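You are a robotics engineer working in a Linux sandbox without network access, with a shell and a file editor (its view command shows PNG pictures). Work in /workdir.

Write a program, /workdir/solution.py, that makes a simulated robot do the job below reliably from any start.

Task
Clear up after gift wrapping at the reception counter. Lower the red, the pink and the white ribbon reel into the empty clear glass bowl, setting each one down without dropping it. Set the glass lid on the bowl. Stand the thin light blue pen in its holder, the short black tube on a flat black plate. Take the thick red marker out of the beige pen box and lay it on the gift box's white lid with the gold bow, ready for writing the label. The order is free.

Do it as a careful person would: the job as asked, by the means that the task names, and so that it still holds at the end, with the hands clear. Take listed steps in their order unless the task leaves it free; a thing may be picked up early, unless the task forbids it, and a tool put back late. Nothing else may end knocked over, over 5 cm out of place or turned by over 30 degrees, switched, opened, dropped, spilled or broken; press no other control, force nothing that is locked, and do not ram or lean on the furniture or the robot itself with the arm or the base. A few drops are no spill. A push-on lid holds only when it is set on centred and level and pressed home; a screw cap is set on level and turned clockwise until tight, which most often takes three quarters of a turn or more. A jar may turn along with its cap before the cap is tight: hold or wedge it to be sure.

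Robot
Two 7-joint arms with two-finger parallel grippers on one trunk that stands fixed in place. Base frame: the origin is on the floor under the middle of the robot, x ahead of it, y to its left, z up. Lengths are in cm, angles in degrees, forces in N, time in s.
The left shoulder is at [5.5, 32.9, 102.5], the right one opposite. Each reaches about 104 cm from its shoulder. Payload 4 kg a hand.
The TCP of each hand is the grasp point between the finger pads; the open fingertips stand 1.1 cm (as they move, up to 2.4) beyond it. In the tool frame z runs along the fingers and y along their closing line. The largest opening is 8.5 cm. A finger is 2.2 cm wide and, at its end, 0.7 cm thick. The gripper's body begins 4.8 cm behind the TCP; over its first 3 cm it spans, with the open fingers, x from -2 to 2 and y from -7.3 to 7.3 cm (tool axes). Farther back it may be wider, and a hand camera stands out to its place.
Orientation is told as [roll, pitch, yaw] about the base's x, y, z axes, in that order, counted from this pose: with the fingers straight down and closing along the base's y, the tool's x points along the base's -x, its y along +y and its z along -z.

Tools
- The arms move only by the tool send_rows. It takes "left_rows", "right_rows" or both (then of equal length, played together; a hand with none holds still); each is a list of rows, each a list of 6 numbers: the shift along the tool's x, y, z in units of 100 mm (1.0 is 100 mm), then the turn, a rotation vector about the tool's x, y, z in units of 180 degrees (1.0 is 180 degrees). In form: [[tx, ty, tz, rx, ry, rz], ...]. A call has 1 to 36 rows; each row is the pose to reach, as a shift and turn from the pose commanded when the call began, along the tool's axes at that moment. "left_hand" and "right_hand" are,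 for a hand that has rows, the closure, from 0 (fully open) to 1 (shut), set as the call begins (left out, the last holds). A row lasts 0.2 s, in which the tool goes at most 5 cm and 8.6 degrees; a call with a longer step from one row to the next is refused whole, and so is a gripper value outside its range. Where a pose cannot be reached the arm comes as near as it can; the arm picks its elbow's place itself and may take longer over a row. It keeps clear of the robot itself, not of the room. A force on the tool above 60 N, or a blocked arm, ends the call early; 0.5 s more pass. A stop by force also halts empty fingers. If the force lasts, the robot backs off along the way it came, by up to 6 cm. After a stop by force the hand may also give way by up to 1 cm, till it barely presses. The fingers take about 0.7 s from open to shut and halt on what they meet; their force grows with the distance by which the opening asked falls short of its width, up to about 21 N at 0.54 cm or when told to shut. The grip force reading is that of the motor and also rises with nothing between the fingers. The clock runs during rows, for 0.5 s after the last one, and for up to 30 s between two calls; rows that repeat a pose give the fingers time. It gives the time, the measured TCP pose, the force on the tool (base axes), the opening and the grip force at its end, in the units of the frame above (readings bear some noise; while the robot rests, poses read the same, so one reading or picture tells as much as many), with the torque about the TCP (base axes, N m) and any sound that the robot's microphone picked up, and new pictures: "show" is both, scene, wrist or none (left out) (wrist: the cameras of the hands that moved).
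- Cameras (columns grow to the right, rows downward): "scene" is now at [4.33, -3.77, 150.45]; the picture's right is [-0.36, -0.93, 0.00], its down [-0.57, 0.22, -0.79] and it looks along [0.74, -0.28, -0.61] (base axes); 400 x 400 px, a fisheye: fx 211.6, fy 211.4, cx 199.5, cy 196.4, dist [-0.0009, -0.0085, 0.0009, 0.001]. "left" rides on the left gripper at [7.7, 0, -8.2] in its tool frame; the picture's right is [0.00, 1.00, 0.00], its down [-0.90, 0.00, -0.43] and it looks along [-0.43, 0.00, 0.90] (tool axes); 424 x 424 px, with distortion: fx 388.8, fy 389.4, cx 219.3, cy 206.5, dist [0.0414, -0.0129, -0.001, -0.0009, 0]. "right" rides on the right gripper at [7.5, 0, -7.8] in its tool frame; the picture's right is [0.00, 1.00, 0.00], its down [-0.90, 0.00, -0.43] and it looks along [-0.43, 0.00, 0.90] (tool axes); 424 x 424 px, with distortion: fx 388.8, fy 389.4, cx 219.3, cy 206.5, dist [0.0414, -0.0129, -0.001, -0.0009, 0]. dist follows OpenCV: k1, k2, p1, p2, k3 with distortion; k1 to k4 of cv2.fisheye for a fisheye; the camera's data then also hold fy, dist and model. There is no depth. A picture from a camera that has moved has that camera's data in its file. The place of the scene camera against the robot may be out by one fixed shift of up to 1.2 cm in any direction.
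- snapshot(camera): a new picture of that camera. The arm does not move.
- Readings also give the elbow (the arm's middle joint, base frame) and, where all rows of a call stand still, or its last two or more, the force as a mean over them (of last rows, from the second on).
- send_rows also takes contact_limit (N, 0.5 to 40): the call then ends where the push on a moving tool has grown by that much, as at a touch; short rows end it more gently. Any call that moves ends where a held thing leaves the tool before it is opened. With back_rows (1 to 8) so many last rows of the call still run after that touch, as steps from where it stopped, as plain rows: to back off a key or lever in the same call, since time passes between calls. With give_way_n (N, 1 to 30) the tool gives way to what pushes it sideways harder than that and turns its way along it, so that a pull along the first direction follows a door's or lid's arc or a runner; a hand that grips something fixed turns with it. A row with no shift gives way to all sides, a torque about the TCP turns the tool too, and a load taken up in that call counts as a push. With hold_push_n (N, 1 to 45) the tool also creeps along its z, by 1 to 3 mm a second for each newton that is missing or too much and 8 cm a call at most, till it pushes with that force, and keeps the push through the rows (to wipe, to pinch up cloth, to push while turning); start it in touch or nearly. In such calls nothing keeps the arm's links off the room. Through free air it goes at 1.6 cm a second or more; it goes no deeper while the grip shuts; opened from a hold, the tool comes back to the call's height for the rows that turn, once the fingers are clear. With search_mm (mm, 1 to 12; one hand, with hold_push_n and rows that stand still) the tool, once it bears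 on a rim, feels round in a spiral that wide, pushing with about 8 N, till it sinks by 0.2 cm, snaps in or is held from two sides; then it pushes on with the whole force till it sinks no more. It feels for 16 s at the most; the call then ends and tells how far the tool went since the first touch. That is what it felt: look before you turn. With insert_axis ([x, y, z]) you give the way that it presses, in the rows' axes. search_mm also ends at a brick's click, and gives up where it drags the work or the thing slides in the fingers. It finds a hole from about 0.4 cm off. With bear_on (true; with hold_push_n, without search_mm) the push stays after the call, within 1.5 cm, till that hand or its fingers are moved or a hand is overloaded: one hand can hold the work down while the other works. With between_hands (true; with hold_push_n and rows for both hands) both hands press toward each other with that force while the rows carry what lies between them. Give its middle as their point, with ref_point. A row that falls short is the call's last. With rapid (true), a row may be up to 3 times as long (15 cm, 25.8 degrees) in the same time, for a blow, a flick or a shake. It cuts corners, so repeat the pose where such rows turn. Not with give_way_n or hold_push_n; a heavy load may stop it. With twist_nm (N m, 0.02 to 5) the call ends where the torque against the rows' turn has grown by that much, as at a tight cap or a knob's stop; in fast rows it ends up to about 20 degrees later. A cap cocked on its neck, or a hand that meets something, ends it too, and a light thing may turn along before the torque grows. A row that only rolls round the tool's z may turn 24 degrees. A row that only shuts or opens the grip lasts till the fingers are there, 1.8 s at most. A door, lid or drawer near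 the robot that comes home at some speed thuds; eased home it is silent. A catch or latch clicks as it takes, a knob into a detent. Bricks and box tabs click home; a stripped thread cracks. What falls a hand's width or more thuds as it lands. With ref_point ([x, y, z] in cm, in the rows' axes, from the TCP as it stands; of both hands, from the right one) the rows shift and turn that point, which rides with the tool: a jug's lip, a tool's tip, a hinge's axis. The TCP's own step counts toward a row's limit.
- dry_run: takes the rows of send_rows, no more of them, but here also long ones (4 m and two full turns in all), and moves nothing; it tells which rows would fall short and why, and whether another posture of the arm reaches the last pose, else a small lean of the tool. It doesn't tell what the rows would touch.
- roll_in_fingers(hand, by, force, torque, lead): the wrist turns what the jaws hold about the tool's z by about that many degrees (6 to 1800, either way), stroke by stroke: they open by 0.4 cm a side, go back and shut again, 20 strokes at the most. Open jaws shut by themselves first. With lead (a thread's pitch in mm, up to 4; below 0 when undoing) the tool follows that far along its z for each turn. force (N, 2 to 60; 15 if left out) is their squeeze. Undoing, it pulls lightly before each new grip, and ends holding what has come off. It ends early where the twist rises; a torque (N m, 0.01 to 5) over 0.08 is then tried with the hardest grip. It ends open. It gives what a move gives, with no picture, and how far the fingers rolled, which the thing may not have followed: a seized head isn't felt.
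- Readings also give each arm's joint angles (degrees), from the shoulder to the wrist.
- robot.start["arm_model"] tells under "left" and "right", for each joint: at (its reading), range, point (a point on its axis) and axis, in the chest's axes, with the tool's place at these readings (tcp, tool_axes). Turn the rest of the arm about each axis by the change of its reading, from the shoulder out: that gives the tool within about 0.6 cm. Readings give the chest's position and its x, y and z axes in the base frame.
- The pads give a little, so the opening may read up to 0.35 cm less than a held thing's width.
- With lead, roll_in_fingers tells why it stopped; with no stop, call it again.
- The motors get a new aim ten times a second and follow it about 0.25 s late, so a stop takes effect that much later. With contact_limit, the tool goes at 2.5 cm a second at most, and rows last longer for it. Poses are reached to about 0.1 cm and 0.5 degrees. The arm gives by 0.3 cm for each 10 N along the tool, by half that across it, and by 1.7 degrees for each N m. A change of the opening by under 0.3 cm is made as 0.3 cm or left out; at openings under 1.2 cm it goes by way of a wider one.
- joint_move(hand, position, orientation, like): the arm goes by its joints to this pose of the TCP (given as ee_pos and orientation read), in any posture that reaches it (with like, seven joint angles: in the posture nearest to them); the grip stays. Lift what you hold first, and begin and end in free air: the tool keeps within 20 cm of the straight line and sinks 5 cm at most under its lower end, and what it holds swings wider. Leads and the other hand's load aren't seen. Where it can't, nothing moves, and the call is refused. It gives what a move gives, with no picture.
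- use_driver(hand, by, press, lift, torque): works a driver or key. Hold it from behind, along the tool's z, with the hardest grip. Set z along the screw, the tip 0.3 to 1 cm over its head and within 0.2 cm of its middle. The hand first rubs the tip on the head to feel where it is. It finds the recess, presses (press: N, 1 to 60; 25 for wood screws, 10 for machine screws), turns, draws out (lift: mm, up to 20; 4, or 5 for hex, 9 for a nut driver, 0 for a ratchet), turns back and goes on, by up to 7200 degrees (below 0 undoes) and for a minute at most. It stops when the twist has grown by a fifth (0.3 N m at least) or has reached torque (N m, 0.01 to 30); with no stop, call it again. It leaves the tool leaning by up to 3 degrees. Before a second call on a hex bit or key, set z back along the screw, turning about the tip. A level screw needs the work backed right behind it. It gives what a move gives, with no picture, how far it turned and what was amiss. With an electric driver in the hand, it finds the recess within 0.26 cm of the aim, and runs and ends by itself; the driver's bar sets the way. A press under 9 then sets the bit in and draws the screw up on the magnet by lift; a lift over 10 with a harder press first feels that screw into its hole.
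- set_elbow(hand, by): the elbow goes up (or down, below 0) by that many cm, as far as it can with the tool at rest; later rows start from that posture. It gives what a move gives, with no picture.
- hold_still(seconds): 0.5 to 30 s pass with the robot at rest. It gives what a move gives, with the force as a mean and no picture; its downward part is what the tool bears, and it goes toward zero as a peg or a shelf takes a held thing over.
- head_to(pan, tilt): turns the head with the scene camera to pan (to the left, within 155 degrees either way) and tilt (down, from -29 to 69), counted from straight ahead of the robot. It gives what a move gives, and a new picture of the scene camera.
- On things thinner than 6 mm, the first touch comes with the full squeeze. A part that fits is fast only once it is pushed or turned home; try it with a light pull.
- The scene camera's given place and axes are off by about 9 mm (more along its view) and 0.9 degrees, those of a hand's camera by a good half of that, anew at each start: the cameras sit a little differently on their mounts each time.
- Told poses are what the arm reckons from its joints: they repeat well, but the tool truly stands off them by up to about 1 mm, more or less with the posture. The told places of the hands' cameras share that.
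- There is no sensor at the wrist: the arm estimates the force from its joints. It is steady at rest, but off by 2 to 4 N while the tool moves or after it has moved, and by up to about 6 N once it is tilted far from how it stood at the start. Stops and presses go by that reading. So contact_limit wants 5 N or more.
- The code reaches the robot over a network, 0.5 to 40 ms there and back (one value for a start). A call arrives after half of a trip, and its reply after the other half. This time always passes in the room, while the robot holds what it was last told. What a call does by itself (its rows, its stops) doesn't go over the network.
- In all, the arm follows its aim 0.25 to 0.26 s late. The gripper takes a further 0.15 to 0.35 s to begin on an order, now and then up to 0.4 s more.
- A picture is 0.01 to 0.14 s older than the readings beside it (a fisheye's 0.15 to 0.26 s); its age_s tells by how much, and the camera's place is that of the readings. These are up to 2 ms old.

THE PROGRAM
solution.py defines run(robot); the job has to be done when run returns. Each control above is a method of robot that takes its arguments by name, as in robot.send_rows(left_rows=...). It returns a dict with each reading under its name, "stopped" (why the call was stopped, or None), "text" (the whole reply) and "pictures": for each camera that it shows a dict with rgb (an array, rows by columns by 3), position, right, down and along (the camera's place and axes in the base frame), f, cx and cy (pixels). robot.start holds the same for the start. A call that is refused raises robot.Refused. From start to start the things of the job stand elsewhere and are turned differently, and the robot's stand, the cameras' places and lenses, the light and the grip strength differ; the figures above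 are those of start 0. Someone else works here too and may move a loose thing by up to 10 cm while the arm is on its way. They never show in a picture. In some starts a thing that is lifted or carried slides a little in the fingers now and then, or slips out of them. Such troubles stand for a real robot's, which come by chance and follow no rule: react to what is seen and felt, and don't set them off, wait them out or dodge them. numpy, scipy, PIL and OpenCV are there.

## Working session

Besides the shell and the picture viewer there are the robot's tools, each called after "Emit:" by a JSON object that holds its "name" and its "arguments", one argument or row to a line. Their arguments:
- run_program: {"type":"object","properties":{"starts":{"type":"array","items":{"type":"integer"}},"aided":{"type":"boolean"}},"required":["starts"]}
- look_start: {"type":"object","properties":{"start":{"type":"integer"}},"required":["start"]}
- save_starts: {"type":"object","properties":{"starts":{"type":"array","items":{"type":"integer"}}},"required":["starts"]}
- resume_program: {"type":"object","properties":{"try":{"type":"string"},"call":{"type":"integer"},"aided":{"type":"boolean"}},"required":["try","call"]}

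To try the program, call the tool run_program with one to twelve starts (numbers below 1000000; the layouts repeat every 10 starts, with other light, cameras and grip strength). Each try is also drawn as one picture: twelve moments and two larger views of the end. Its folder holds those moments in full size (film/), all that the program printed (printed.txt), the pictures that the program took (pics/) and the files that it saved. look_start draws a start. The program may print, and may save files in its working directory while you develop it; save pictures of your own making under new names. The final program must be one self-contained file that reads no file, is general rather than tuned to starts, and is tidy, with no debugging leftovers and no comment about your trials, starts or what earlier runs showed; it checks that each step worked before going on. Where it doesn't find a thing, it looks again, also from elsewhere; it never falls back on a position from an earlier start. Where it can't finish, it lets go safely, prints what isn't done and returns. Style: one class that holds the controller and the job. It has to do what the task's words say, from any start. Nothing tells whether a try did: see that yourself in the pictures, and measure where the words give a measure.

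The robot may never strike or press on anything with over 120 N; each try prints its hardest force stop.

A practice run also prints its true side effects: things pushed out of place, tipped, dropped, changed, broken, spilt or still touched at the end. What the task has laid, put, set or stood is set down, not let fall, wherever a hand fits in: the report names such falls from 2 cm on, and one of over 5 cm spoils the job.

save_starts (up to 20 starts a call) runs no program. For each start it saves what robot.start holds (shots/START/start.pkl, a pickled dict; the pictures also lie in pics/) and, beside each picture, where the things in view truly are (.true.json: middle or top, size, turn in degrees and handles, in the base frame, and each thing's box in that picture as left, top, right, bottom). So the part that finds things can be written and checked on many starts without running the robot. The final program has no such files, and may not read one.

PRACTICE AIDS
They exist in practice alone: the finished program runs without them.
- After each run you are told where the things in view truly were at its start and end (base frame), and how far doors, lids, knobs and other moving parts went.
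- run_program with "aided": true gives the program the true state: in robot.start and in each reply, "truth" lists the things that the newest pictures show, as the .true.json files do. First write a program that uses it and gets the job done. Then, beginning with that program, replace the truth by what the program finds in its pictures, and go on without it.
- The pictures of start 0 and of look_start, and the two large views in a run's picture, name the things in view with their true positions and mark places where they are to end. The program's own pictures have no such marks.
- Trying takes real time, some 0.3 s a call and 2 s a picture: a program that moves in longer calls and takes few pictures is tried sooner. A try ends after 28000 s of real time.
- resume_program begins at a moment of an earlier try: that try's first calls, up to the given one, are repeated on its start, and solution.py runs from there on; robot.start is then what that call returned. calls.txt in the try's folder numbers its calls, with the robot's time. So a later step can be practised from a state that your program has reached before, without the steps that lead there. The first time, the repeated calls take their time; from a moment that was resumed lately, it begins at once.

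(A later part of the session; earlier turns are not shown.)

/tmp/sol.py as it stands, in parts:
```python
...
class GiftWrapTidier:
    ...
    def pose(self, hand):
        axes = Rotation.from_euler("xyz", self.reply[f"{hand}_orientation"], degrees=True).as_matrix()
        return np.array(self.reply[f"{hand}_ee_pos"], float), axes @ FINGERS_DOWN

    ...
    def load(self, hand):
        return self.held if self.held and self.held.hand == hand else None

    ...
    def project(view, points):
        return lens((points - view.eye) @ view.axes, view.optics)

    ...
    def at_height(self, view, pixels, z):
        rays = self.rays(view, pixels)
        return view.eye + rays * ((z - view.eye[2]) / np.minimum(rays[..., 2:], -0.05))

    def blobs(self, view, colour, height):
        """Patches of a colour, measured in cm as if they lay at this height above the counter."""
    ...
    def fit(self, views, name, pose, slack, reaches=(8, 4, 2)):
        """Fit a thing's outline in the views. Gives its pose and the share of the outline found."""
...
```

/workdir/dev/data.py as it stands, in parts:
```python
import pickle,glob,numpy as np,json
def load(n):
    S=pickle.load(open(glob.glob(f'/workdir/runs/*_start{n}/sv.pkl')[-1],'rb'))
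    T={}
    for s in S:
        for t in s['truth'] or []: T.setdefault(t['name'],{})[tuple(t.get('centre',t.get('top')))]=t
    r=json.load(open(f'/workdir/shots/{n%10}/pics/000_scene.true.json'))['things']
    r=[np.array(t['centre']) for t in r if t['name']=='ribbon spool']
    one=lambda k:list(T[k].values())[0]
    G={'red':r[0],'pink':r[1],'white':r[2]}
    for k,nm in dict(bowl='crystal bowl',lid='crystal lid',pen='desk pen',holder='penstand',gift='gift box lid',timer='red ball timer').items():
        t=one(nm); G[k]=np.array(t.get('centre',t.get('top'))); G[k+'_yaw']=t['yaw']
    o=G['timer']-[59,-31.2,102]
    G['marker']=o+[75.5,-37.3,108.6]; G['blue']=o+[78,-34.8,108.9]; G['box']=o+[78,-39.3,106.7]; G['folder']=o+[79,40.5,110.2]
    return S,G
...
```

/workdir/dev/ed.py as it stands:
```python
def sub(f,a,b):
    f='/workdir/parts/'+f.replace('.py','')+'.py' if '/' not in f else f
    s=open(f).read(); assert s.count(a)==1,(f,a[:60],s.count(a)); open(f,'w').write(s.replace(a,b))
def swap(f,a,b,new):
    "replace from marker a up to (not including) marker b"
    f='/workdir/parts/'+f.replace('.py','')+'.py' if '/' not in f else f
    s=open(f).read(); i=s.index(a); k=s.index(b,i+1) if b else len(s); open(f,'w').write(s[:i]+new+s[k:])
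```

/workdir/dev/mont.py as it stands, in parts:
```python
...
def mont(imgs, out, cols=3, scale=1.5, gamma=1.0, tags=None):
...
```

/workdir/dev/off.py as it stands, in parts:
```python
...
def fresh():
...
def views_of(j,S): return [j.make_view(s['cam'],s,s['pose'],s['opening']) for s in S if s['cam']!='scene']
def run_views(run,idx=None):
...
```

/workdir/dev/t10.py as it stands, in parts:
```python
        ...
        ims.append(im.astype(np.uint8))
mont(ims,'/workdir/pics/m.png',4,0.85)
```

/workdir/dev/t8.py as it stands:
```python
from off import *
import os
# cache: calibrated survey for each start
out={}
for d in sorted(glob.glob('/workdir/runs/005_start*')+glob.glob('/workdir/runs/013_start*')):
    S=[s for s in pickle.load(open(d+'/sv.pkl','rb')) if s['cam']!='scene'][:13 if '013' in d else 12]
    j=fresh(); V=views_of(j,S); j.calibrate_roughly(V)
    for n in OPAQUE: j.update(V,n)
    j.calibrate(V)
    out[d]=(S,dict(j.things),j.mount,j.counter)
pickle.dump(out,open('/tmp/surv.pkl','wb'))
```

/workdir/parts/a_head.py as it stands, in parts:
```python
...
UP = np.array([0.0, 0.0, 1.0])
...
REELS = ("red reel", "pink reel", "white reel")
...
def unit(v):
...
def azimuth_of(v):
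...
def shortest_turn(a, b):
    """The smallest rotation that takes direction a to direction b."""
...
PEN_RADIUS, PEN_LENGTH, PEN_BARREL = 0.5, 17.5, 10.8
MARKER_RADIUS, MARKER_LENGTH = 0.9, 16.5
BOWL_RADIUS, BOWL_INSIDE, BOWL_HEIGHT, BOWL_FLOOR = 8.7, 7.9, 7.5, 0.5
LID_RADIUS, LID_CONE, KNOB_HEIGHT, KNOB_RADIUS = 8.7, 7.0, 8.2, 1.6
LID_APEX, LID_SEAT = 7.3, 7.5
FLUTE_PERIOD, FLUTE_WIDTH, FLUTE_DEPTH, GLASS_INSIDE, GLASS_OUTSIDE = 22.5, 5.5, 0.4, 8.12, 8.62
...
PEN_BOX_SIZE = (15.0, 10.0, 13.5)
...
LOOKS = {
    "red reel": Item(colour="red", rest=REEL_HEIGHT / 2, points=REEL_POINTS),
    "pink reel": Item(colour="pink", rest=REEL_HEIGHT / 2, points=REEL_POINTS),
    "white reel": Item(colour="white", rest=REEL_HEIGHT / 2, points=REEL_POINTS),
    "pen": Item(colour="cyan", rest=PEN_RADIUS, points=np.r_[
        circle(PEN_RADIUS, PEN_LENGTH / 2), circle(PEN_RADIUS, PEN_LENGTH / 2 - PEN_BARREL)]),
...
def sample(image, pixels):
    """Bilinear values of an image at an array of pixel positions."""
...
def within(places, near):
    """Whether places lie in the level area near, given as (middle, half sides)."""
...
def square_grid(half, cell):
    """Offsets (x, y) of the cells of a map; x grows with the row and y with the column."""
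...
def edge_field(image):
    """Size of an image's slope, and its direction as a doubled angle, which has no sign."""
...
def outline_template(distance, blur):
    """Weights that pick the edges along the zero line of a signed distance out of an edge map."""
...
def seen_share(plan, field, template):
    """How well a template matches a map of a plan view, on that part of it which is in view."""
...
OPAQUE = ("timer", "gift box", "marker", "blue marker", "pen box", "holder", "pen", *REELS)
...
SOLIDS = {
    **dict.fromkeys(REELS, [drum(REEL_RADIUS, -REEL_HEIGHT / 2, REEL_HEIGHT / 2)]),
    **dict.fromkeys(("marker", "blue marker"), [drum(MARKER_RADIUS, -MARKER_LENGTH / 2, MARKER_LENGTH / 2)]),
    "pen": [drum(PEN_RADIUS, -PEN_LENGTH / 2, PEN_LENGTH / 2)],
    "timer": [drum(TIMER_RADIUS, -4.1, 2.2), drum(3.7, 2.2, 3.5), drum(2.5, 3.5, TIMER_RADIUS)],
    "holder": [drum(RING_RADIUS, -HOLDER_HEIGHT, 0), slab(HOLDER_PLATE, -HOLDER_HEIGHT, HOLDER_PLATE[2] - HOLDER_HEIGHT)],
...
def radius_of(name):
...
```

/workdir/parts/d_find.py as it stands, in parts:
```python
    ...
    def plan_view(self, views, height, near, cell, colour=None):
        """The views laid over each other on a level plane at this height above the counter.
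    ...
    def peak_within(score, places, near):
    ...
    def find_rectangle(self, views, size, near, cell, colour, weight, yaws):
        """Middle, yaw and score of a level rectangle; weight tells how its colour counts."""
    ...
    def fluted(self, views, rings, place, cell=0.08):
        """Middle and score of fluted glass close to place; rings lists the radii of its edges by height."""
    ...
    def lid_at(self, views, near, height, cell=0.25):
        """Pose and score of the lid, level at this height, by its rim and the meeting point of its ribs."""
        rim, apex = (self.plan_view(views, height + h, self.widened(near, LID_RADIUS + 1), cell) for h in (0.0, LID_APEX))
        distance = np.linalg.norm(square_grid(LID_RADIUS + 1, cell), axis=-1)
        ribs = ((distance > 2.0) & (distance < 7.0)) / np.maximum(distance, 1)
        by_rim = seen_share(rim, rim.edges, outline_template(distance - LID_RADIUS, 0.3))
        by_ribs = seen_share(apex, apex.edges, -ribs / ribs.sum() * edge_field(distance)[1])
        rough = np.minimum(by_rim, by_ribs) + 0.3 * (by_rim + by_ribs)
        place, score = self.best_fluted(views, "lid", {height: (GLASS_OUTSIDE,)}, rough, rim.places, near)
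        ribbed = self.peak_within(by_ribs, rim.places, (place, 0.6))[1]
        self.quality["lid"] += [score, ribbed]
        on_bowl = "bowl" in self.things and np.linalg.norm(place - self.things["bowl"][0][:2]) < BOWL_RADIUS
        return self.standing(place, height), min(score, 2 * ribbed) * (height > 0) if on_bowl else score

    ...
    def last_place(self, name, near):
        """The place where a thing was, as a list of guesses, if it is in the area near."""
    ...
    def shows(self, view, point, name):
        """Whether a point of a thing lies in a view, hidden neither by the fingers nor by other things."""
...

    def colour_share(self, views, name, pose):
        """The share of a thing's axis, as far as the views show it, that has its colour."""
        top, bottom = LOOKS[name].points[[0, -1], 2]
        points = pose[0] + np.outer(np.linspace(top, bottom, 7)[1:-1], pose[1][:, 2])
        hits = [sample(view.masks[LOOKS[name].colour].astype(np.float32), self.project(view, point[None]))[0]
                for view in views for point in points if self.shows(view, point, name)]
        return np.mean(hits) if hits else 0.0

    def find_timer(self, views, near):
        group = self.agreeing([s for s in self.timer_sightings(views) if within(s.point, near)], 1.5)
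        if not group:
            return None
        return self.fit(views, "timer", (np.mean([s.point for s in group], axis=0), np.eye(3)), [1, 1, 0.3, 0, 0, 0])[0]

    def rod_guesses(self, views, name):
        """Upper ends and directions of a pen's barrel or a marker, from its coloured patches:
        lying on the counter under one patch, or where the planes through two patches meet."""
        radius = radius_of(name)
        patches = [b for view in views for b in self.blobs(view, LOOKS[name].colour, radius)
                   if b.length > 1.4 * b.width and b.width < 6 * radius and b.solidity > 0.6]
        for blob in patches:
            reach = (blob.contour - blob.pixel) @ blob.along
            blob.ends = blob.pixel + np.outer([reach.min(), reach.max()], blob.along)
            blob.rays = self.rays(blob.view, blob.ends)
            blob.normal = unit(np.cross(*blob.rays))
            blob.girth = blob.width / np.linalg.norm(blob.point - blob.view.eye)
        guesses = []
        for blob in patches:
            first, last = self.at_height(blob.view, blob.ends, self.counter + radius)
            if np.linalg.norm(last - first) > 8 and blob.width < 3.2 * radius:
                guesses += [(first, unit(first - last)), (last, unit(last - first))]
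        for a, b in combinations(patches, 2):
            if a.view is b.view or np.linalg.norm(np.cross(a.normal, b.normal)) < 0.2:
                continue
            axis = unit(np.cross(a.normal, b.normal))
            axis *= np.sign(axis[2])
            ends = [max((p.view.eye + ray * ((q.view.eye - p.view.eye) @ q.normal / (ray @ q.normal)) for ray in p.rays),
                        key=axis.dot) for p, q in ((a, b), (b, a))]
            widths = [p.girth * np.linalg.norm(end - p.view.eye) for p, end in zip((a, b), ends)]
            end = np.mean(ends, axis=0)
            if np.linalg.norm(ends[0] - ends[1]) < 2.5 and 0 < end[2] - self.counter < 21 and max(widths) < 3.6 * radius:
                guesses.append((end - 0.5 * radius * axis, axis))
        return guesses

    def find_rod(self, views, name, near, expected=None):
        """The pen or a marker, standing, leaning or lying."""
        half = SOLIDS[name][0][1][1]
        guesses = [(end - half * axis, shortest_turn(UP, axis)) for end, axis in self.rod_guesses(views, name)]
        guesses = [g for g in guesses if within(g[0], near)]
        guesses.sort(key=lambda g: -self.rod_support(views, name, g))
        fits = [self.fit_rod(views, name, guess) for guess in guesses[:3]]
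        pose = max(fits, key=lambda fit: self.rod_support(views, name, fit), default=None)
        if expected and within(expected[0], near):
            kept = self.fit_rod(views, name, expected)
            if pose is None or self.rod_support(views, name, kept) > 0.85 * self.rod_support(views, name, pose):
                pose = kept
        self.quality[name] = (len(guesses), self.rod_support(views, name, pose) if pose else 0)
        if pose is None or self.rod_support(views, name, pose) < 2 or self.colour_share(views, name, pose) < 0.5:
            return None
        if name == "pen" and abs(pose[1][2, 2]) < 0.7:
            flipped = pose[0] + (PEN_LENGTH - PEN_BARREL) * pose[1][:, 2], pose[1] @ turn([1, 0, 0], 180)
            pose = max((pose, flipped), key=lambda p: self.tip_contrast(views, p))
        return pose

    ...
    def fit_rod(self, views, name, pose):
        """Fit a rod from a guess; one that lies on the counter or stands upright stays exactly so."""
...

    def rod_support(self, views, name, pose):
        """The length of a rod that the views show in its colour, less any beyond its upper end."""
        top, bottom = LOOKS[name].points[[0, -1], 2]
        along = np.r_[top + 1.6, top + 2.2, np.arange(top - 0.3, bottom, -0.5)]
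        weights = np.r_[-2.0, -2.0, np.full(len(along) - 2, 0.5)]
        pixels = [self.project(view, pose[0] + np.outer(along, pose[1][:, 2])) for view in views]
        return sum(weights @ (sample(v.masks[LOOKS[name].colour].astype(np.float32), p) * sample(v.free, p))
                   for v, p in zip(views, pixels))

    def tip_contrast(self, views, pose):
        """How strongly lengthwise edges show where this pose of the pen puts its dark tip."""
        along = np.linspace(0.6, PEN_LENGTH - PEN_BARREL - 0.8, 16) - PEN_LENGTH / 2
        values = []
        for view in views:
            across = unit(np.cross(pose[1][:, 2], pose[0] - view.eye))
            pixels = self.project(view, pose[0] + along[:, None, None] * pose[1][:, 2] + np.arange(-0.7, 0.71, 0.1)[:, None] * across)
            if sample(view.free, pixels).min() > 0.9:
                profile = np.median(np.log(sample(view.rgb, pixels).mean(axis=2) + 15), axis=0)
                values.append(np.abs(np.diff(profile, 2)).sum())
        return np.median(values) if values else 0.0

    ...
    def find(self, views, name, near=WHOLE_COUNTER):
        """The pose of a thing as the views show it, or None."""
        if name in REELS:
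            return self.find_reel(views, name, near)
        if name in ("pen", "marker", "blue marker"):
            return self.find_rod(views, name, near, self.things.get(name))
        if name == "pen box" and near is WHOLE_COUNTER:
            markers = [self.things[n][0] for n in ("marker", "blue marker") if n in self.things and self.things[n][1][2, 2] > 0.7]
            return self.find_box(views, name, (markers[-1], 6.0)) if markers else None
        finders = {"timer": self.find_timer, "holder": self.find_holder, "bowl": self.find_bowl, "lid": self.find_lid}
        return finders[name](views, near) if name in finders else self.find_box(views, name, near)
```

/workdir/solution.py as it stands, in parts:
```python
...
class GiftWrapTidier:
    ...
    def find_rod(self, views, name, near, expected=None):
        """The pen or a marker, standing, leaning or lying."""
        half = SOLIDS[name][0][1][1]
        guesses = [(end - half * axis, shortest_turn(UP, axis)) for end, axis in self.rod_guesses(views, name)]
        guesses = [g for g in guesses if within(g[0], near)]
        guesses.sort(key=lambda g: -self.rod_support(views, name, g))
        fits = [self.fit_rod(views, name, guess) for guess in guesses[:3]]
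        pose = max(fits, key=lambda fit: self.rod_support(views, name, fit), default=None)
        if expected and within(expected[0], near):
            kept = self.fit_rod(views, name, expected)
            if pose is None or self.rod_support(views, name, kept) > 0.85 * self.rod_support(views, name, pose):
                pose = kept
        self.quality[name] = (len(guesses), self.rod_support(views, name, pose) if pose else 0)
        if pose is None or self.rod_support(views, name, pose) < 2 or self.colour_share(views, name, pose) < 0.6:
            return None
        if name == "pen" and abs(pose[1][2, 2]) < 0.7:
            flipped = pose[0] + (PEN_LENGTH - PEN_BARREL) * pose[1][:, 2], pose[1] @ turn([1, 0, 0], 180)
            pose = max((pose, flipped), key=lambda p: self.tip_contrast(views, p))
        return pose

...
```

```bash
cd /workdir/dev; python3 t8.py; cat > t11.py <<'EOF'
from off import *
out=pickle.load(open('/tmp/surv.pkl','rb'))
R=[]
for d,(S,th,mount,counter) in out.items():
    j=fresh(); j.calibrated=True; j.mount=mount; j.counter=counter; j.things=th; V=views_of(j,S)
    T={t['name']:np.array(t.get('centre',t.get('top'))) for s in S for t in s['truth']}
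    g=T['crystal lid'][:2]; row=[]
    for h in (0,0.2,0.4,0.6):
        p,s=j.fluted(V,{h:(GLASS_OUTSIDE,)},g); row+=[*(p-g),s]
    p,s=j.fluted(V,{BOWL_HEIGHT: (GLASS_INSIDE, GLASS_OUTSIDE), BOWL_FLOOR: (GLASS_INSIDE,)},T['crystal bowl'][:2]); row+=[*(p-T['crystal bowl'][:2]),s]
    R.append(row); print(d[-2:],sorted(set(OPAQUE)-set(th)),'%.2f'%counter,np.array(row))
print(np.mean(R,0),np.std(R,0),sep='\n')
for run,i,g in (('013_start34',83,(78,9)),('013_start35',86,(73,9)),('013_start31',54,(73,9))):
    j,S,V=run_views(run,[i]); row=[]
    for h in (0,0.2,0.4,0.6):
        p,s=j.fluted([V[i]],{h:(GLASS_OUTSIDE,)},np.array(g)); row+=[*(p-g),s]
    print(run,np.array(row))
EOF
python3 t11.py
```

```text
15 ['blue marker', 'marker', 'pen box'] 100.01 [ 0.12  0.08  0.26  0.13 -0.05  0.3   0.02 -0.06  0.33 -0.07 -0.08  0.33 -0.04 -0.07  0.38]
17 ['marker', 'pen box'] 100.11 [ 0.03 -0.13  0.27  0.17 -0.17  0.3   0.07 -0.15  0.33 -0.02 -0.15  0.34 -0.01 -0.04  0.38]
20 ['blue marker', 'marker', 'pen box'] 100.10 [ 0.08 -0.02  0.28 -0.01  0.01  0.32 -0.11  0.01  0.35 -0.21 -0.01  0.34 -0.07  0.08  0.38]
21 ['blue marker', 'marker', 'pen box'] 100.11 [ 0.1  -0.03  0.26  0.    0.01  0.29 -0.11  0.02  0.32 -0.21 -0.01  0.33 -0.08  0.09  0.35]
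22 ['blue marker', 'marker', 'pen box'] 100.09 [ 0.15  0.06  0.27  0.02  0.02  0.33 -0.08  0.05  0.36 -0.2   0.06  0.37 -0.06  0.11  0.37]
23 ['blue marker', 'marker', 'pen box'] 99.96 [ 0.23  0.25  0.25  0.13  0.14  0.29  0.    0.11  0.33 -0.11  0.08  0.34  0.08  0.05  0.36]
24 ['blue marker', 'marker', 'pen box'] 99.97 [ 0.29 -0.06  0.31  0.17 -0.06  0.35  0.03 -0.07  0.37 -0.1  -0.08  0.38 -0.06  0.03  0.38]
25 ['blue marker', 'marker', 'pen box'] 100.07 [-0.03  0.08  0.23  0.2   0.12  0.27  0.08  0.08  0.32 -0.03  0.07  0.33 -0.    0.07  0.36]
26 ['blue marker', 'marker', 'pen box'] 100.07 [-0.04 -0.12  0.24  0.13 -0.07  0.28  0.02 -0.06  0.32 -0.07 -0.11  0.32 -0.05 -0.03  0.37]
27 ['blue marker', 'marker', 'pen box'] 100.03 [ 0.36  0.    0.27  0.26 -0.01  0.31  0.17 -0.01  0.33  0.09  0.01  0.32  0.08 -0.11  0.36]
28 ['blue marker', 'marker', 'pen box'] 100.06 [ 0.02 -0.2   0.3  -0.11 -0.2   0.33 -0.23 -0.19  0.35 -0.38 -0.2   0.34 -0.22 -0.03  0.36]
29 ['blue marker', 'marker', 'pen box'] 100.09 [ 0.17 -0.13  0.28  0.19 -0.13  0.3   0.1  -0.15  0.33  0.04 -0.17  0.32 -0.08 -0.19  0.35]
31 ['blue marker', 'marker', 'pen box'] 100.15 [ 0.14 -0.25  0.27  0.06 -0.22  0.31 -0.03 -0.21  0.33 -0.15 -0.2   0.32 -0.05 -0.03  0.32]
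34 ['blue marker', 'marker', 'pen box'] 99.93 [ 0.34 -0.01  0.29  0.24 -0.01  0.33  0.12 -0.    0.36  0.   -0.01  0.36  0.08 -0.02  0.37]
35 ['blue marker', 'marker', 'pen box'] 100.08 [ 0.17 -0.06  0.25  0.07 -0.07  0.29 -0.03 -0.06  0.3  -0.15 -0.08  0.29 -0.07 -0.    0.36]
38 ['marker'] 100.14 [ 0.07 -0.1   0.28 -0.01 -0.08  0.32 -0.11 -0.05  0.34 -0.23 -0.06  0.35 -0.13  0.07  0.37]
[ 0.14 -0.04  0.27  0.1  -0.05  0.31 -0.01 -0.05  0.34 -0.11 -0.06  0.34 -0.04 -0.    0.36]
[0.12 0.12 0.02 0.1  0.1  0.02 0.1  0.09 0.02 0.12 0.09 0.02 0.08 0.08 0.01]
013_start34 [ 0.5   0.1   0.24 -0.06 -0.04  0.27  0.23 -0.01  0.31  0.08 -0.    0.38]
013_start35 [ 0.06  0.04  0.34  0.01  0.02  0.39 -0.07  0.01  0.4  -0.15  0.    0.38]
013_start31 [ 0.08  0.15  0.33  0.02  0.12  0.37 -0.07  0.08  0.39 -0.16  0.07  0.38]
```

```bash
cd /workdir/dev; python3 - <<'EOF'
from ed import *
swap('d_find','    def colour_share(','    def find_timer(','''    def colour_share(self, views, name, pose):
        """The share of the views that show a thing's colour at the point of its axis where most do."""
        top, bottom = LOOKS[name].points[[0, -1], 2]
        hits = [[sample(view.masks[LOOKS[name].colour].astype(np.float32), self.project(view, point[None]))[0]
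                 for view in views if self.shows(view, point, name)]
                for point in pose[0] + np.outer(np.arange(top - 1.3, bottom, -3.0), pose[1][:, 2])]
        return np.mean(max(hits, key=sum) or [0.0])

''')
sub('d_find','self.colour_share(views, name, pose) < 0.5','self.colour_share(views, name, pose) < 0.6')
sub('d_find','for h in (0.0, LID_APEX))','for h in (LID_EDGE, LID_APEX))')
sub('d_find','{height: (GLASS_OUTSIDE,)}','{height + LID_EDGE: (GLASS_OUTSIDE,)}')
sub('a_head','LID_APEX, LID_SEAT = 7.3, 7.5','LID_EDGE, LID_APEX, LID_SEAT = 0.45, 7.3, 7.5')
EOF
python3 t8.py; cat > t12.py <<'EOF'
from off import *
out=pickle.load(open('/tmp/surv.pkl','rb'))
for d,(S,th,mount,counter) in out.items():
    T={t['name']:np.array(t.get('centre',t.get('top'))) for s in S for t in s['truth']}
    o=T['red ball timer']-[59,-31.2,102]
    G={'marker':o+[75.5,-37.3,108.6],'blue marker':o+[78,-34.8,108.9],'pen box':o+[78,-39.3,106.7],'gift box':T['gift box lid'],'holder':T['penstand'],'pen':T['desk pen']}
    R=np.array([t['centre'] for s in S for t in s['truth'] if t['name']=='ribbon spool'])
    print(d[-2:],sorted(set(OPAQUE)-set(th)),np.array([np.linalg.norm((th[n][0]-G[n])[:2]) for n in G if n in th]),np.array([cdist([th[n][0][:2]],R[:,:2]).min() for n in REELS if n in th]))
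EOF
python3 t12.py
cat > t13.py <<'EOF'
# lid on bowl features: true lid vs bare bowl
from off import *
def feats(j,V,c):
    out=[]
    out.append(j.fluted(V,{LID_SEAT+LID_EDGE:(GLASS_OUTSIDE,)},c)[1])
    cell=0.25
    distance = np.linalg.norm(square_grid(LID_RADIUS + 1, cell), axis=-1)
    apex=j.plan_view(V,LID_SEAT+LID_APEX,(c,LID_RADIUS+3),cell)
    ribs = ((distance > 2.0) & (distance < 7.0)) / np.maximum(distance, 1)
    out.append(j.peak_within(seen_share(apex, apex.edges, -ribs / ribs.sum() * edge_field(distance)[1]),apex.places,(c,0.6))[1])
    cell=0.08; distance = np.linalg.norm(square_grid(3, cell), axis=-1)
    for h,r in HR:
        pl=j.plan_view(V,LID_SEAT+h,(c,4),cell)
        out.append(j.peak_within(seen_share(pl,pl.edges,outline_template(distance-r,0.1)),pl.places,(c,0.5))[1])
    return np.array(out)
HR=[(h,r) for h in (7.5,8.2,8.8,9.4) for r in (1.2,1.55,1.8)]
print(HR)
for run,sets,c in (('013_start31',[[65,66],[52,53],range(67,80),range(13)],(71,-11)),('013_start35',[[89,90],[84,85],[75,76],range(13)],(66.8,-11.5)),('013_start34',[[86,87],[81,82]],(75.3,-11))):
    j,S,V=run_views(run,[i for s in sets for i in s])
    for s in sets:
        T={t['name']:np.array(t.get('centre',t.get('top'))) for i in s for t in S[i]['truth']}
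        on=abs(T.get('crystal lid',np.zeros(3))[1]-c[1])<2
        print(run[-2:],list(s)[:2],'LID ' if on else 'bare',feats(j,[V[i] for i in s],T['crystal lid' if on else 'crystal bowl'][:2]))
EOF
python3 t13.py
```

```text
15 ['blue marker'] [0.17 3.27 0.22 0.13 0.14] [0.06 0.14 0.05]
17 ['marker', 'pen box'] [27.63  0.06  0.06  0.09] [0.08 0.03 0.16]
20 ['blue marker'] [0.16 0.08 0.14 0.09 0.13] [0.05 0.05 0.16]
21 ['blue marker', 'marker', 'pen box'] [0.12 0.08 0.13] [0.06 0.06 0.13]
22 ['blue marker', 'marker', 'pen box'] [0.07 0.1  0.11] [0.07 0.08 0.09]
23 ['blue marker', 'marker', 'pen box'] [0.15 0.15 0.08] [0.11 0.12 0.06]
24 ['blue marker', 'marker', 'pen box'] [0.11 0.03 0.09] [0.03 0.06 0.13]
25 ['blue marker'] [0.11 3.41 0.08 0.04 0.02] [0.05 0.03 0.13]
26 ['blue marker', 'marker', 'pen box'] [0.08 0.07 0.1 ] [0.06 0.07 0.04]
27 ['marker'] [0.2  3.39 0.11 0.16 0.08] [0.09 0.11 0.16]
28 ['blue marker', 'pen box'] [14.94  0.12  0.17  0.24] [0.15 0.15 0.31]
29 ['blue marker'] [0.4  3.12 0.3  0.26 0.14] [0.05 0.14 0.32]
31 [] [0.12 0.27 0.13 0.04 0.01 0.1 ] [0.07 0.01 0.16]
34 [] [0.13 0.1  0.22 0.06 0.18 0.08] [0.07 0.08 0.11]
35 [] [0.01 0.02 0.02 0.09 0.07 0.11] [0.04 0.06 0.03]
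38 [] [0.16 0.25 0.17 0.13 0.12 0.15] [0.07 0.08 0.23]
[(7.5, 1.2), (7.5, 1.55), (7.5, 1.8), (8.2, 1.2), (8.2, 1.55), (8.2, 1.8), (8.8, 1.2), (8.8, 1.55), (8.8, 1.8), (9.4, 1.2), (9.4, 1.55), (9.4, 1.8)]
31 [65, 66] LID  [0.36 0.07 0.11 0.12 0.06 0.16 0.23 0.09 0.15 0.21 0.08 0.11 0.07 0.  ]
31 [52, 53] bare [ 0.28 -0.    0.12  0.1   0.09  0.14  0.1   0.03  0.08  0.04  0.04  0.1   0.08  0.04]
31 [67, 68] LID  [0.31 0.11 0.06 0.03 0.   0.1  0.14 0.14 0.11 0.19 0.17 0.1  0.05 0.05]
31 [0, 1] bare [0.24 0.01 0.06 0.09 0.07 0.05 0.08 0.11 0.06 0.08 0.06 0.06 0.04 0.06]
35 [89, 90] LID  [0.34 0.1  0.09 0.11 0.06 0.12 0.18 0.12 0.12 0.14 0.13 0.12 0.07 0.09]
35 [84, 85] bare [ 0.3   0.    0.14  0.1   0.07  0.09  0.02  0.01  0.08  0.01 -0.05  0.04 -0.04 -0.05]
35 [75, 76] bare [ 0.28  0.07  0.07  0.02  0.02  0.09  0.02 -0.05  0.12  0.06  0.04  0.07  0.06  0.05]
35 [0, 1] bare [ 0.27 -0.01  0.08  0.07  0.07  0.08  0.08  0.09  0.06  0.06  0.06  0.06  0.04  0.04]
34 [86, 87] LID  [ 0.31  0.11  0.15  0.13 -0.01  0.19  0.22  0.15  0.17  0.18  0.14  0.17  0.15  0.11]
34 [81, 82] bare [ 0.31  0.01  0.21  0.15  0.06  0.08 -0.03 -0.02  0.03  0.01  0.    0.11  0.07  0.07]
```

```bash
cd /workdir/dev; cat > t14.py <<'EOF'
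from off import *
out=pickle.load(open('/tmp/surv.pkl','rb'))
for d,(S,th,mount,counter) in out.items():
    j=fresh(); j.calibrated=True; j.mount=mount; j.counter=counter; j.things={n:th[n] for n in ('timer','gift box')}; V=views_of(j,S)
    T={t['name']:np.array(t.get('centre',t.get('top'))) for s in S for t in s['truth']}
    o=T['red ball timer']-[59,-31.2,102]
    row=[d[-2:]]
    for n,g in {'marker':o+[75.5,-37.3,108.6],'blue marker':o+[78,-34.8,108.9]}.items():
        p=j.find(V,n); G=(g,np.eye(3))
        row+=['|',None if p is None else p[0]-g,np.round(j.quality[n],1),'true: %.1f %.2f'%(j.rod_support(V,n,G),j.colour_share(V,n,G))]
    print(*row)
S=out['/workdir/runs/005_start21'][0]; S2=out['/workdir/runs/013_start31'][0]
mont([s['rgb'] for s in S[:6]+S2[:6]],'/workdir/pics/m.png',6,0.6)
EOF
python3 t14.py
```

```text
15 | [-0.16 -0.07 -0.07] [ 2.  17.9] true: 19.3 1.00 | None [ 2.  22.1] true: 19.0 1.00
17 | None [0 0] true: 7.8 1.00 | [-0.01  0.01  0.08] [ 5.  11.5] true: 11.5 1.00
20 | [-0.12  0.1   0.06] [ 2. 16.] true: 16.1 1.00 | None [ 2.  19.9] true: 15.5 1.00
21 | None [2.  7.8] true: 15.2 1.00 | None [ 2.  24.5] true: 20.3 1.00
22 | None [0 0] true: 5.4 1.00 | None [ 4.  15.1] true: 10.8 0.67
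23 | None [ 4.  12.5] true: 9.2 1.00 | None [ 4.  22.9] true: 17.1 0.69
24 | None [0 0] true: 5.1 1.00 | None [ 2.  10.5] true: 8.1 1.00
25 | [ 0.03  0.06 -0.01] [ 1. 14.] true: 13.8 1.00 | None [ 7.  18.6] true: 18.8 1.00
26 | None [0 0] true: 14.7 1.00 | None [ 2.  24.2] true: 22.0 1.00
27 | None [0 0] true: 8.2 1.00 | [-0.14 -0.15  0.25] [ 5. 15.] true: 14.4 1.00
28 | [14.52  3.23 -7.64] [ 2. 10.] true: 6.6 1.00 | None [ 4.  18.5] true: 13.8 1.00
29 | [-0.39 -0.08  0.16] [ 2. 19.] true: 19.2 1.00 | None [ 6.  22.4] true: 21.2 1.00
31 | [ 0.12  0.   -0.25] [12.  20.2] true: 20.0 1.00 | [ 0.16  0.01 -0.1 ] [ 9.  25.1] true: 25.4 1.00
34 | [ 0.14 -0.05 -0.12] [ 5.  16.7] true: 16.5 1.00 | [ 0.27 -0.06  0.09] [ 8.  23.8] true: 22.8 1.00
35 | [-0.01  0.   -0.12] [ 9.  19.1] true: 19.2 1.00 | [-0.02 -0.01  0.05] [ 9.  22.2] true: 22.1 1.00
38 | [ 0.09  0.12 -0.17] [ 5.  16.4] true: 16.6 1.00 | [0.18 0.13 0.03] [ 9.  25.5] true: 24.7 1.00
```

View /workdir/pics/m.png

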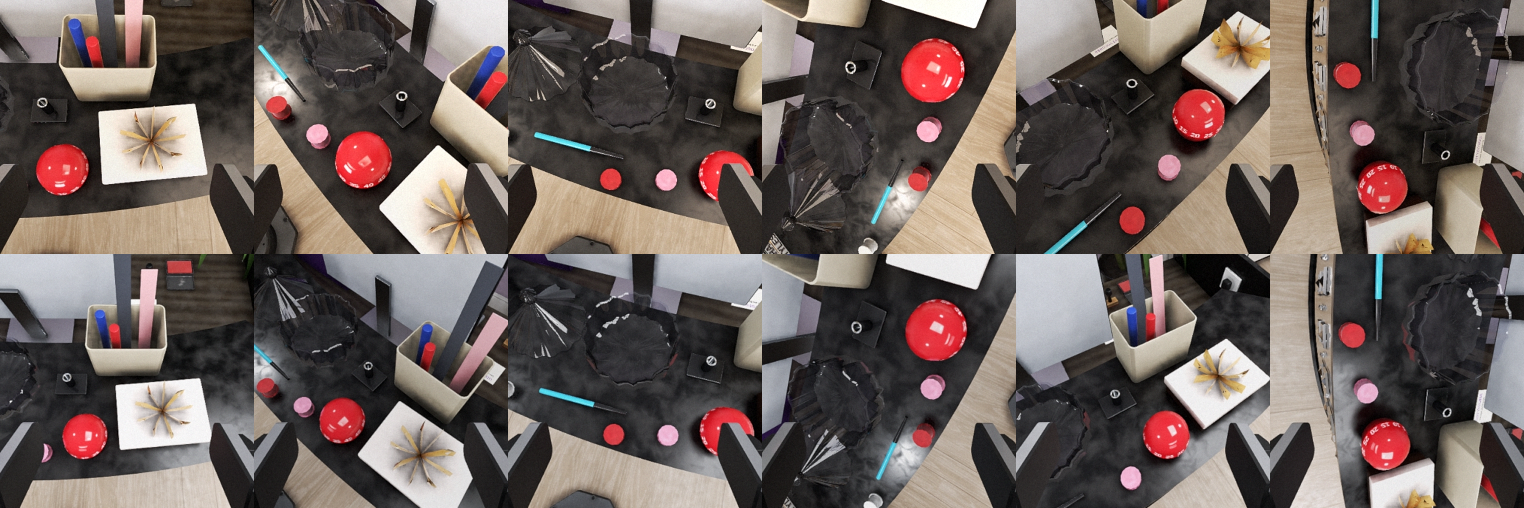

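```bash
cd /workdir/dev; python3 - <<'EOF'
from ed import *
sub('d_find','''        """Upper ends and directions of a pen's barrel or a marker, from its coloured patches:
        lying on the counter under one patch, or where the planes through two patches meet."""
        radius = radius_of(name)
        patches = [b for view in views for b in self.blobs(view, LOOKS[name].colour, radius)
                   if b.length > 1.4 * b.width and b.width < 6 * radius and b.solidity > 0.6]
''','''        """Upper ends and directions of a pen's barrel or a marker, from its coloured patches: standing
        or lying on the counter under one patch, or where the planes through two patches meet."""
        radius = radius_of(name)
        patches = [b for view in views for b in self.blobs(view, LOOKS[name].colour, radius)
                   if b.width < 6 * radius and b.solidity > 0.6]
        guesses = []
        for blob in patches if name != "pen" else ():
            rim = self.at_height(blob.view, blob.contour, self.counter + LOOKS[name].rest + MARKER_LENGTH / 2)
            out = unit((blob.point - blob.view.eye) * [1, 1, 0])
            guesses.append((rim[np.argmax(rim @ out)] - radius * out, UP))
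        patches = [b for b in patches if b.length > 1.4 * b.width]
''')
sub('d_find','''            blob.girth = blob.width / np.linalg.norm(blob.point - blob.view.eye)
        guesses = []
        for blob in patches:
''','''            blob.girth = blob.width / np.linalg.norm(blob.point - blob.view.eye)
''')
EOF
sed -i '/^S=out/,$d' t14.py; sed -i "s/'true: %.1f/'%.2f'%(j.colour_share(V,n,p) if p else -1),'true: %.1f/" t14.py; python3 t14.py
```

```text
15 | [-22.93  27.65  -0.29] [16.  69.7] 1.00 true: 19.3 1.00 | None [ 5.  22.1] -1.00 true: 19.0 1.00
17 | [-21.57  24.94  -0.42] [12.  64.7] 1.00 true: 7.8 1.00 | [-0.02  0.01  0.08] [ 7.  11.5] 1.00 true: 11.5 1.00
20 | [-21.88  24.88  -0.13] [16.  73.4] 1.00 true: 16.1 1.00 | None [ 5.  19.9] -1.00 true: 15.5 1.00
21 | [-22.79  24.88  -1.02] [17.  75.9] 1.00 true: 15.2 1.00 | None [ 5.  24.5] -1.00 true: 20.3 1.00
22 | [-23.58  20.94  -0.35] [12.  59.2] 1.00 true: 5.4 1.00 | None [ 7.  15.1] -1.00 true: 10.8 0.67
23 | None [17.  18.5] -1.00 true: 9.2 1.00 | None [ 7.  22.9] -1.00 true: 17.1 0.69
24 | [-23.25  25.46  -0.18] [12.  59.6] 1.00 true: 5.1 1.00 | None [ 4.  10.5] -1.00 true: 8.1 1.00
25 | [-22.83  27.71  -0.11] [16.  66.5] 1.00 true: 13.8 1.00 | None [11.  18.6] -1.00 true: 18.8 1.00
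26 | [-23.45  22.81  -0.26] [15.  71.5] 1.00 true: 14.7 1.00 | None [ 5.  24.2] -1.00 true: 22.0 1.00
27 | [-21.78  24.01   0.95] [15.  46.3] 1.00 true: 8.2 1.00 | [-0.14 -0.15  0.25] [ 8. 15.] 1.00 true: 14.4 1.00
28 | [-21.54  23.34  -0.04] [14.  56.1] 1.00 true: 6.6 1.00 | None [ 7.  18.5] -1.00 true: 13.8 1.00
29 | [-23.02  27.42  -0.42] [17.  69.9] 1.00 true: 19.2 1.00 | None [10.  22.4] -1.00 true: 21.2 1.00
31 | [-22.39  24.03  -0.45] [29.  50.3] 1.00 true: 20.0 1.00 | [ 0.16  0.   -0.1 ] [13.  25.1] 1.00 true: 25.4 1.00
34 | None [19.  47.1] -1.00 true: 16.5 1.00 | [ 0.27 -0.06  0.09] [11.  23.8] 1.00 true: 22.8 1.00
35 | [-0.01  0.   -0.12] [25.  19.1] 1.00 true: 19.2 1.00 | [-0.02 -0.01  0.05] [12.  22.2] 1.00 true: 22.1 1.00
38 | [-21.56  23.52  -0.16] [22.  60.9] 1.00 true: 16.6 1.00 | [0.09 0.12 0.02] [12.  25.3] 1.00 true: 24.7 1.00
```

```bash
cd /workdir/dev; python3 - <<'EOF'
from ed import *
swap('d_find','    def colour_share(','    def find_timer(','''    def colour_share(self, views, name, pose):
        """The share of the views that show a thing's colour near its upper end; for the pen, which
        may be in the fingers, wherever most of them do."""
        along = LOOKS[name].points[0, 2] - np.arange(1.3, PEN_BARREL if name == "pen" else 2.0, 3.0)
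        hits = [[sample(view.masks[LOOKS[name].colour].astype(np.float32), self.project(view, point[None]))[0]
                 for view in views if self.shows(view, point, name)] for point in pose[0] + np.outer(along, pose[1][:, 2])]
        return np.mean(max(hits, key=sum) or [0.0])

''')
swap('d_find','    def find_rod(','        if name == "pen" and abs(pose[1][2, 2]) < 0.7','''    def find_rod(self, views, name, near):
        """The pen or a marker, standing, leaning or lying: where it was, or as its patches suggest."""
        def support(pose):
            return self.rod_support(views, name, pose) if self.colour_share(views, name, pose) > 0.55 else 0.0

        half = SOLIDS[name][0][1][1]
        guesses = [(end - half * axis, shortest_turn(UP, axis)) for end, axis in self.rod_guesses(views, name)]
        guesses = sorted((guess for guess in guesses if within(guess[0], near)), key=support, reverse=True)
        pose = max((self.fit_rod(views, name, guess) for guess in guesses[:4]), key=support, default=None)
        if self.last_place(name, near):
            kept = self.fit_rod(views, name, self.things[name])
            if pose is None or support(kept) > 0.85 * support(pose):
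                pose = kept
        self.quality[name] = (len(guesses), support(pose) if pose else 0)
        if pose is None or support(pose) < 2:
            return None
''')
sub('d_find','self.find_rod(views, name, near, self.things.get(name))','self.find_rod(views, name, near)')
EOF
time python3 t14.py
```

```text
15 | [-0.16 -0.07 -0.07] [16.  17.9] 1.00 true: 19.3 1.00 | [-0.13 -0.08  0.06] [ 5.  18.9] 1.00 true: 19.0 1.00
17 | [-0.2 -0.   0.2] [12.  7.] 1.00 true: 7.8 1.00 | [-0.04  0.01  0.09] [ 7.  11.5] 1.00 true: 11.5 1.00
20 | [-0.12  0.1   0.06] [16. 16.] 1.00 true: 16.1 1.00 | [-0.14  0.1   0.21] [ 5.  15.7] 1.00 true: 15.5 1.00
21 | [-0.01  0.1  -0.05] [17.  14.7] 1.00 true: 15.2 1.00 | [-0.01  0.1   0.13] [ 5.  20.5] 1.00 true: 20.3 1.00
22 | [-24.19  12.97  -0.52] [12.  11.6] 0.60 true: 5.4 1.00 | [-0.15  0.07  0.19] [ 7. 11.] 1.00 true: 10.8 1.00
23 | [ 0.07  0.05 -0.17] [17.  9.] 1.00 true: 9.2 1.00 | [ 0.16  0.07 -0.09] [ 7.  17.4] 1.00 true: 17.1 1.00
24 | [-0.05  0.05 -0.1 ] [12.  5.] 1.00 true: 5.1 1.00 | [-0.03  0.03  0.01] [4. 8.] 1.00 true: 8.1 1.00
25 | [ 0.03  0.06 -0.01] [16. 14.] 1.00 true: 13.8 1.00 | [0.   0.03 0.11] [11.  19.4] 1.00 true: 18.8 1.00
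26 | [-0.09 -0.03 -0.01] [15.  14.8] 1.00 true: 14.7 1.00 | [-0.06 -0.03  0.13] [ 5.  22.2] 1.00 true: 22.0 1.00
27 | [-21.41  16.28   0.34] [15.  13.2] 0.80 true: 8.2 1.00 | [-0.14 -0.15  0.25] [ 8. 15.] 1.00 true: 14.4 1.00
28 | [-0.28  0.   -0.01] [14.   6.3] 1.00 true: 6.6 1.00 | [-0.51 -0.1   0.31] [ 7.  13.5] 1.00 true: 13.8 1.00
29 | [-0.39 -0.08  0.16] [17. 19.] 1.00 true: 19.2 1.00 | [-0.44 -0.15  0.33] [10.  20.7] 1.00 true: 21.2 1.00
31 | [ 0.12  0.   -0.25] [29.  20.2] 1.00 true: 20.0 1.00 | [ 0.16  0.01 -0.1 ] [13.  25.1] 1.00 true: 25.4 1.00
34 | [ 0.07 -0.06 -0.13] [19.  16.4] 1.00 true: 16.5 1.00 | [ 0.27 -0.06  0.09] [11.  23.8] 1.00 true: 22.8 1.00
35 | [-0.01  0.   -0.12] [25.  19.1] 1.00 true: 19.2 1.00 | [-0.02 -0.01  0.05] [12.  22.2] 1.00 true: 22.1 1.00
38 | [ 0.09  0.12 -0.17] [22.  16.4] 1.00 true: 16.6 1.00 | [0.09 0.12 0.02] [12.  25.3] 1.00 true: 24.7 1.00
real	0m12.596s
user	0m12.687s
sys	0m0.176s
```

```bash
cd /workdir/dev; python3 - <<'EOF'
from ed import *
swap('d_find','    def rod_support(','    def tip_contrast(','''    def rod_support(self, views, name, pose):
        """The length of a rod that the views show as a stripe of its colour, less any beyond its upper end."""
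        top, bottom = LOOKS[name].points[[0, -1], 2]
        along = np.r_[top + 1.6, top + 2.2, np.arange(top - 0.3, bottom, -0.5)]
        weights = np.r_[-2.0, -2.0, np.full(len(along) - 2, 0.5)]
        total = 0.0
        for view in views:
            aside = np.outer([-1.7, 0, 1.7], radius_of(name) * unit(np.cross(pose[1][:, 2], pose[0] - view.eye)))
            pixels = self.project(view, pose[0] + np.outer(along, pose[1][:, 2]) + aside[:, None])
            left, middle, right = sample(view.masks[LOOKS[name].colour] * view.free, pixels)
            total += weights @ (middle * (1 - left * right))
        return total

''')
EOF
python3 t14.py | cut -c1-75; python3 t8.py; python3 t12.py
```

```text
15 | [-0.16 -0.07 -0.07] [16.  17.9] 1.00 true: 19.3 1.00 | [-0.13 -0.08  0
17 | [-0.2 -0.   0.2] [12.  7.] 1.00 true: 7.8 1.00 | [-0.04  0.01  0.09] [
20 | [-0.12  0.1   0.06] [16. 16.] 1.00 true: 16.1 1.00 | [-0.14  0.1   0.2
21 | [-0.01  0.1  -0.05] [17.  14.7] 1.00 true: 15.2 1.00 | [-0.01  0.1   0
22 | [-24.19  12.97  -0.52] [12.  11.6] 0.60 true: 5.4 1.00 | [-0.15  0.07 
23 | [ 0.07  0.05 -0.17] [17.  9.] 1.00 true: 9.2 1.00 | [ 0.16  0.07 -0.09
24 | [-0.05  0.05 -0.1 ] [12.  5.] 1.00 true: 5.1 1.00 | [-0.03  0.03  0.01
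25 | [ 0.03  0.06 -0.01] [16. 14.] 1.00 true: 13.8 1.00 | [0.   0.03 0.11] 
26 | [-0.09 -0.03 -0.01] [15.  14.8] 1.00 true: 14.8 1.00 | [-0.06 -0.03  0
27 | [-21.41  16.28   0.34] [15.  10.6] 0.80 true: 8.2 1.00 | [-0.14 -0.15 
28 | [-0.28  0.   -0.01] [14.   6.3] 1.00 true: 6.6 1.00 | [-0.51 -0.1   0.
29 | [-0.39 -0.08  0.16] [17. 19.] 1.00 true: 19.2 1.00 | [-0.44 -0.15  0.3
31 | [ 0.12  0.   -0.25] [29.  20.2] 1.00 true: 20.0 1.00 | [ 0.16  0.01 -0
34 | [ 0.07 -0.06 -0.13] [19.  16.4] 1.00 true: 16.5 1.00 | [ 0.27 -0.06  0
35 | [-0.01  0.   -0.12] [25.  19.1] 1.00 true: 19.2 1.00 | [-0.02 -0.01  0
38 | [ 0.09  0.12 -0.17] [22.  16.4] 1.00 true: 16.6 1.00 | [0.09 0.12 0.02
15 [] [0.17 0.15 3.28 0.22 0.13 0.14] [0.06 0.14 0.05]
17 [] [0.18 0.01 3.56 0.06 0.05 0.09] [0.08 0.04 0.16]
20 [] [0.16 0.16 0.08 0.14 0.09 0.13] [0.05 0.05 0.16]
21 [] [0.1  0.1  3.58 0.12 0.08 0.12] [0.05 0.06 0.12]
22 [] [27.46  0.15  0.11  0.07  0.11  0.11] [0.07 0.09 0.09]
23 [] [0.14 0.2  0.22 0.14 0.14 0.07] [0.1  0.11 0.06]
24 [] [0.06 0.05 0.02 0.11 0.03 0.09] [0.03 0.06 0.13]
25 [] [0.1  0.03 0.05 0.09 0.03 0.02] [0.05 0.03 0.13]
26 [] [0.09 0.07 3.4  0.08 0.06 0.1 ] [0.06 0.06 0.04]
27 [] [26.92  0.2   3.39  0.11  0.16  0.09] [0.1  0.11 0.16]
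28 [] [0.33 0.42 0.05 0.13 0.16 0.24] [0.15 0.15 0.31]
29 [] [0.41 0.46 3.12 0.3  0.27 0.14] [0.05 0.14 0.32]
31 [] [0.12 0.27 0.13 0.04 0.01 0.1 ] [0.07 0.01 0.16]
34 [] [0.13 0.1  0.22 0.06 0.18 0.08] [0.07 0.08 0.11]
35 [] [0.01 0.02 0.02 0.09 0.07 0.11] [0.04 0.06 0.03]
38 [] [0.16 0.16 0.17 0.13 0.12 0.15] [0.07 0.08 0.23]
```

```bash
cd /workdir/dev; cat > t15.py <<'EOF'
from off import *
out=pickle.load(open('/tmp/surv.pkl','rb'))
for k in ('005_start22','005_start27'):
    S,th,mount,counter=out['/workdir/runs/'+k]
    j=fresh(); j.calibrated=True; j.mount=mount; j.counter=counter; j.things={n:th[n] for n in ('timer','gift box')}; V=views_of(j,S)
    p=j.find(V,'marker'); print(p[0],p[1][:,2],[round(j.rod_support([v],'marker',p),1) for v in V], j.fit(V,'marker',p,[0.01,0,0,0,0,0],(2,))[1])
for d,(S,th,mount,counter) in out.items():
    j=fresh(); j.calibrated=True; j.mount=mount; j.counter=counter; j.things=dict(th); V=views_of(j,S)
    T={t['name']:np.array(t.get('centre',t.get('top'))) for s in S for t in s['truth']}
    g=T['red ball timer']-[59,-31.2,102]+[78,-39.3,106.7]
    p=j.find(V,'pen box'); q=j.quality['pen box']
    a=j.find_rectangle(V,PEN_BOX_SIZE,(g,0.6),0.2,None,0,np.arange(-90,90,2.5))
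    a2=j.find_rectangle(V,PEN_BOX_SIZE,(g,6),0.5,None,0,np.arange(-90,90,2.5))
    print(d[-2:],(p[0]-g)[:2],'%.0f %.2f'%(azimuth_of(p[1][:,0]),q),'true',a[1],'%.2f'%a[2],'coarse',a2[0]-g[:2],a2[1],'%.2f'%a2[2], 'marker share %.2f'%j.fit(V,'marker',th['marker'],[0.01,0,0,0,0,0],(2,))[1])
EOF
python3 t15.py
```

```text
[ 56.29 -24.53 108.32] [0. 0. 1.] [np.float64(0.0), np.float64(4.5), np.float64(0.0), np.float64(3.5), np.float64(-2.5), np.float64(5.0), np.float64(0.0), np.float64(0.0), np.float64(0.0), np.float64(0.0), np.float64(0.0), np.float64(0.0)] 0.049886621315192746
[ 54.1  -26.01 108.91] [0. 0. 1.] [np.float64(0.0), np.float64(5.5), np.float64(0.0), np.float64(4.0), np.float64(0.7), np.float64(0.4), np.float64(0.0), np.float64(0.0), np.float64(0.0), np.float64(0.0), np.float64(0.0), np.float64(0.0)] 0.07823960880195599
15 [2.44 2.27] 178 0.48 true -90.0 0.44 coarse [ 2.57 -2.69] -5.0 0.35 marker share 0.27
17 [2.6  2.39] 179 0.39 true -90.0 0.41 coarse [ 2.62 -2.47] -2.5 0.31 marker share 0.15
20 [-0.05  0.07] -90 0.46 true -90.0 0.47 coarse [-0.05 -0.08] 87.5 0.35 marker share 0.26
21 [2.58 2.47] 179 0.49 true -90.0 0.41 coarse [2.71 2.36] 2.5 0.34 marker share 0.26
22 [0.08 0.09] -91 0.55 true -90.0 0.57 coarse [ 0.02 -0.16] 87.5 0.41 marker share 0.05
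23 [ 0.25 -0.01] -91 0.54 true -90.0 0.52 coarse [2.89 2.4 ] 2.5 0.41 marker share 0.17
24 [ 0.05 -0.03] -91 0.55 true -90.0 0.56 coarse [ 0.05 -0.18] 87.5 0.42 marker share 0.13
25 [2.54 2.39] 178 0.48 true -90.0 0.45 coarse [2.77 2.36] 2.5 0.33 marker share 0.24
26 [2.53 2.31] 178 0.49 true -90.0 0.41 coarse [ 2.64 -2.64] -5.0 0.33 marker share 0.25
27 [2.6  2.24] 178 0.40 true -90.0 0.42 coarse [ 2.63 -2.63] -2.5 0.30 marker share 0.08
28 [2.5 2.4] 179 0.54 true -90.0 0.49 coarse [2.52 2.12] 0.0 0.41 marker share 0.15
29 [2.29 2.23] 178 0.47 true -90.0 0.43 coarse [2.53 2.09] 0.0 0.35 marker share 0.27
31 [ 0.09 -0.04] -90 0.41 true -90.0 0.41 coarse [-0.02 -0.05] -90.0 0.29 marker share 0.32
34 [ 0.2  -0.12] -91 0.42 true -90.0 0.43 coarse [ 0.12 -0.15] -90.0 0.32 marker share 0.36
35 [-0.03 -0.03] -90 0.41 true -90.0 0.43 coarse [-0.03 -0.07] -90.0 0.30 marker share 0.34
38 [0.05 0.11] -90 0.38 true -90.0 0.40 coarse [-0.07  0.06] -90.0 0.31 marker share 0.34
```

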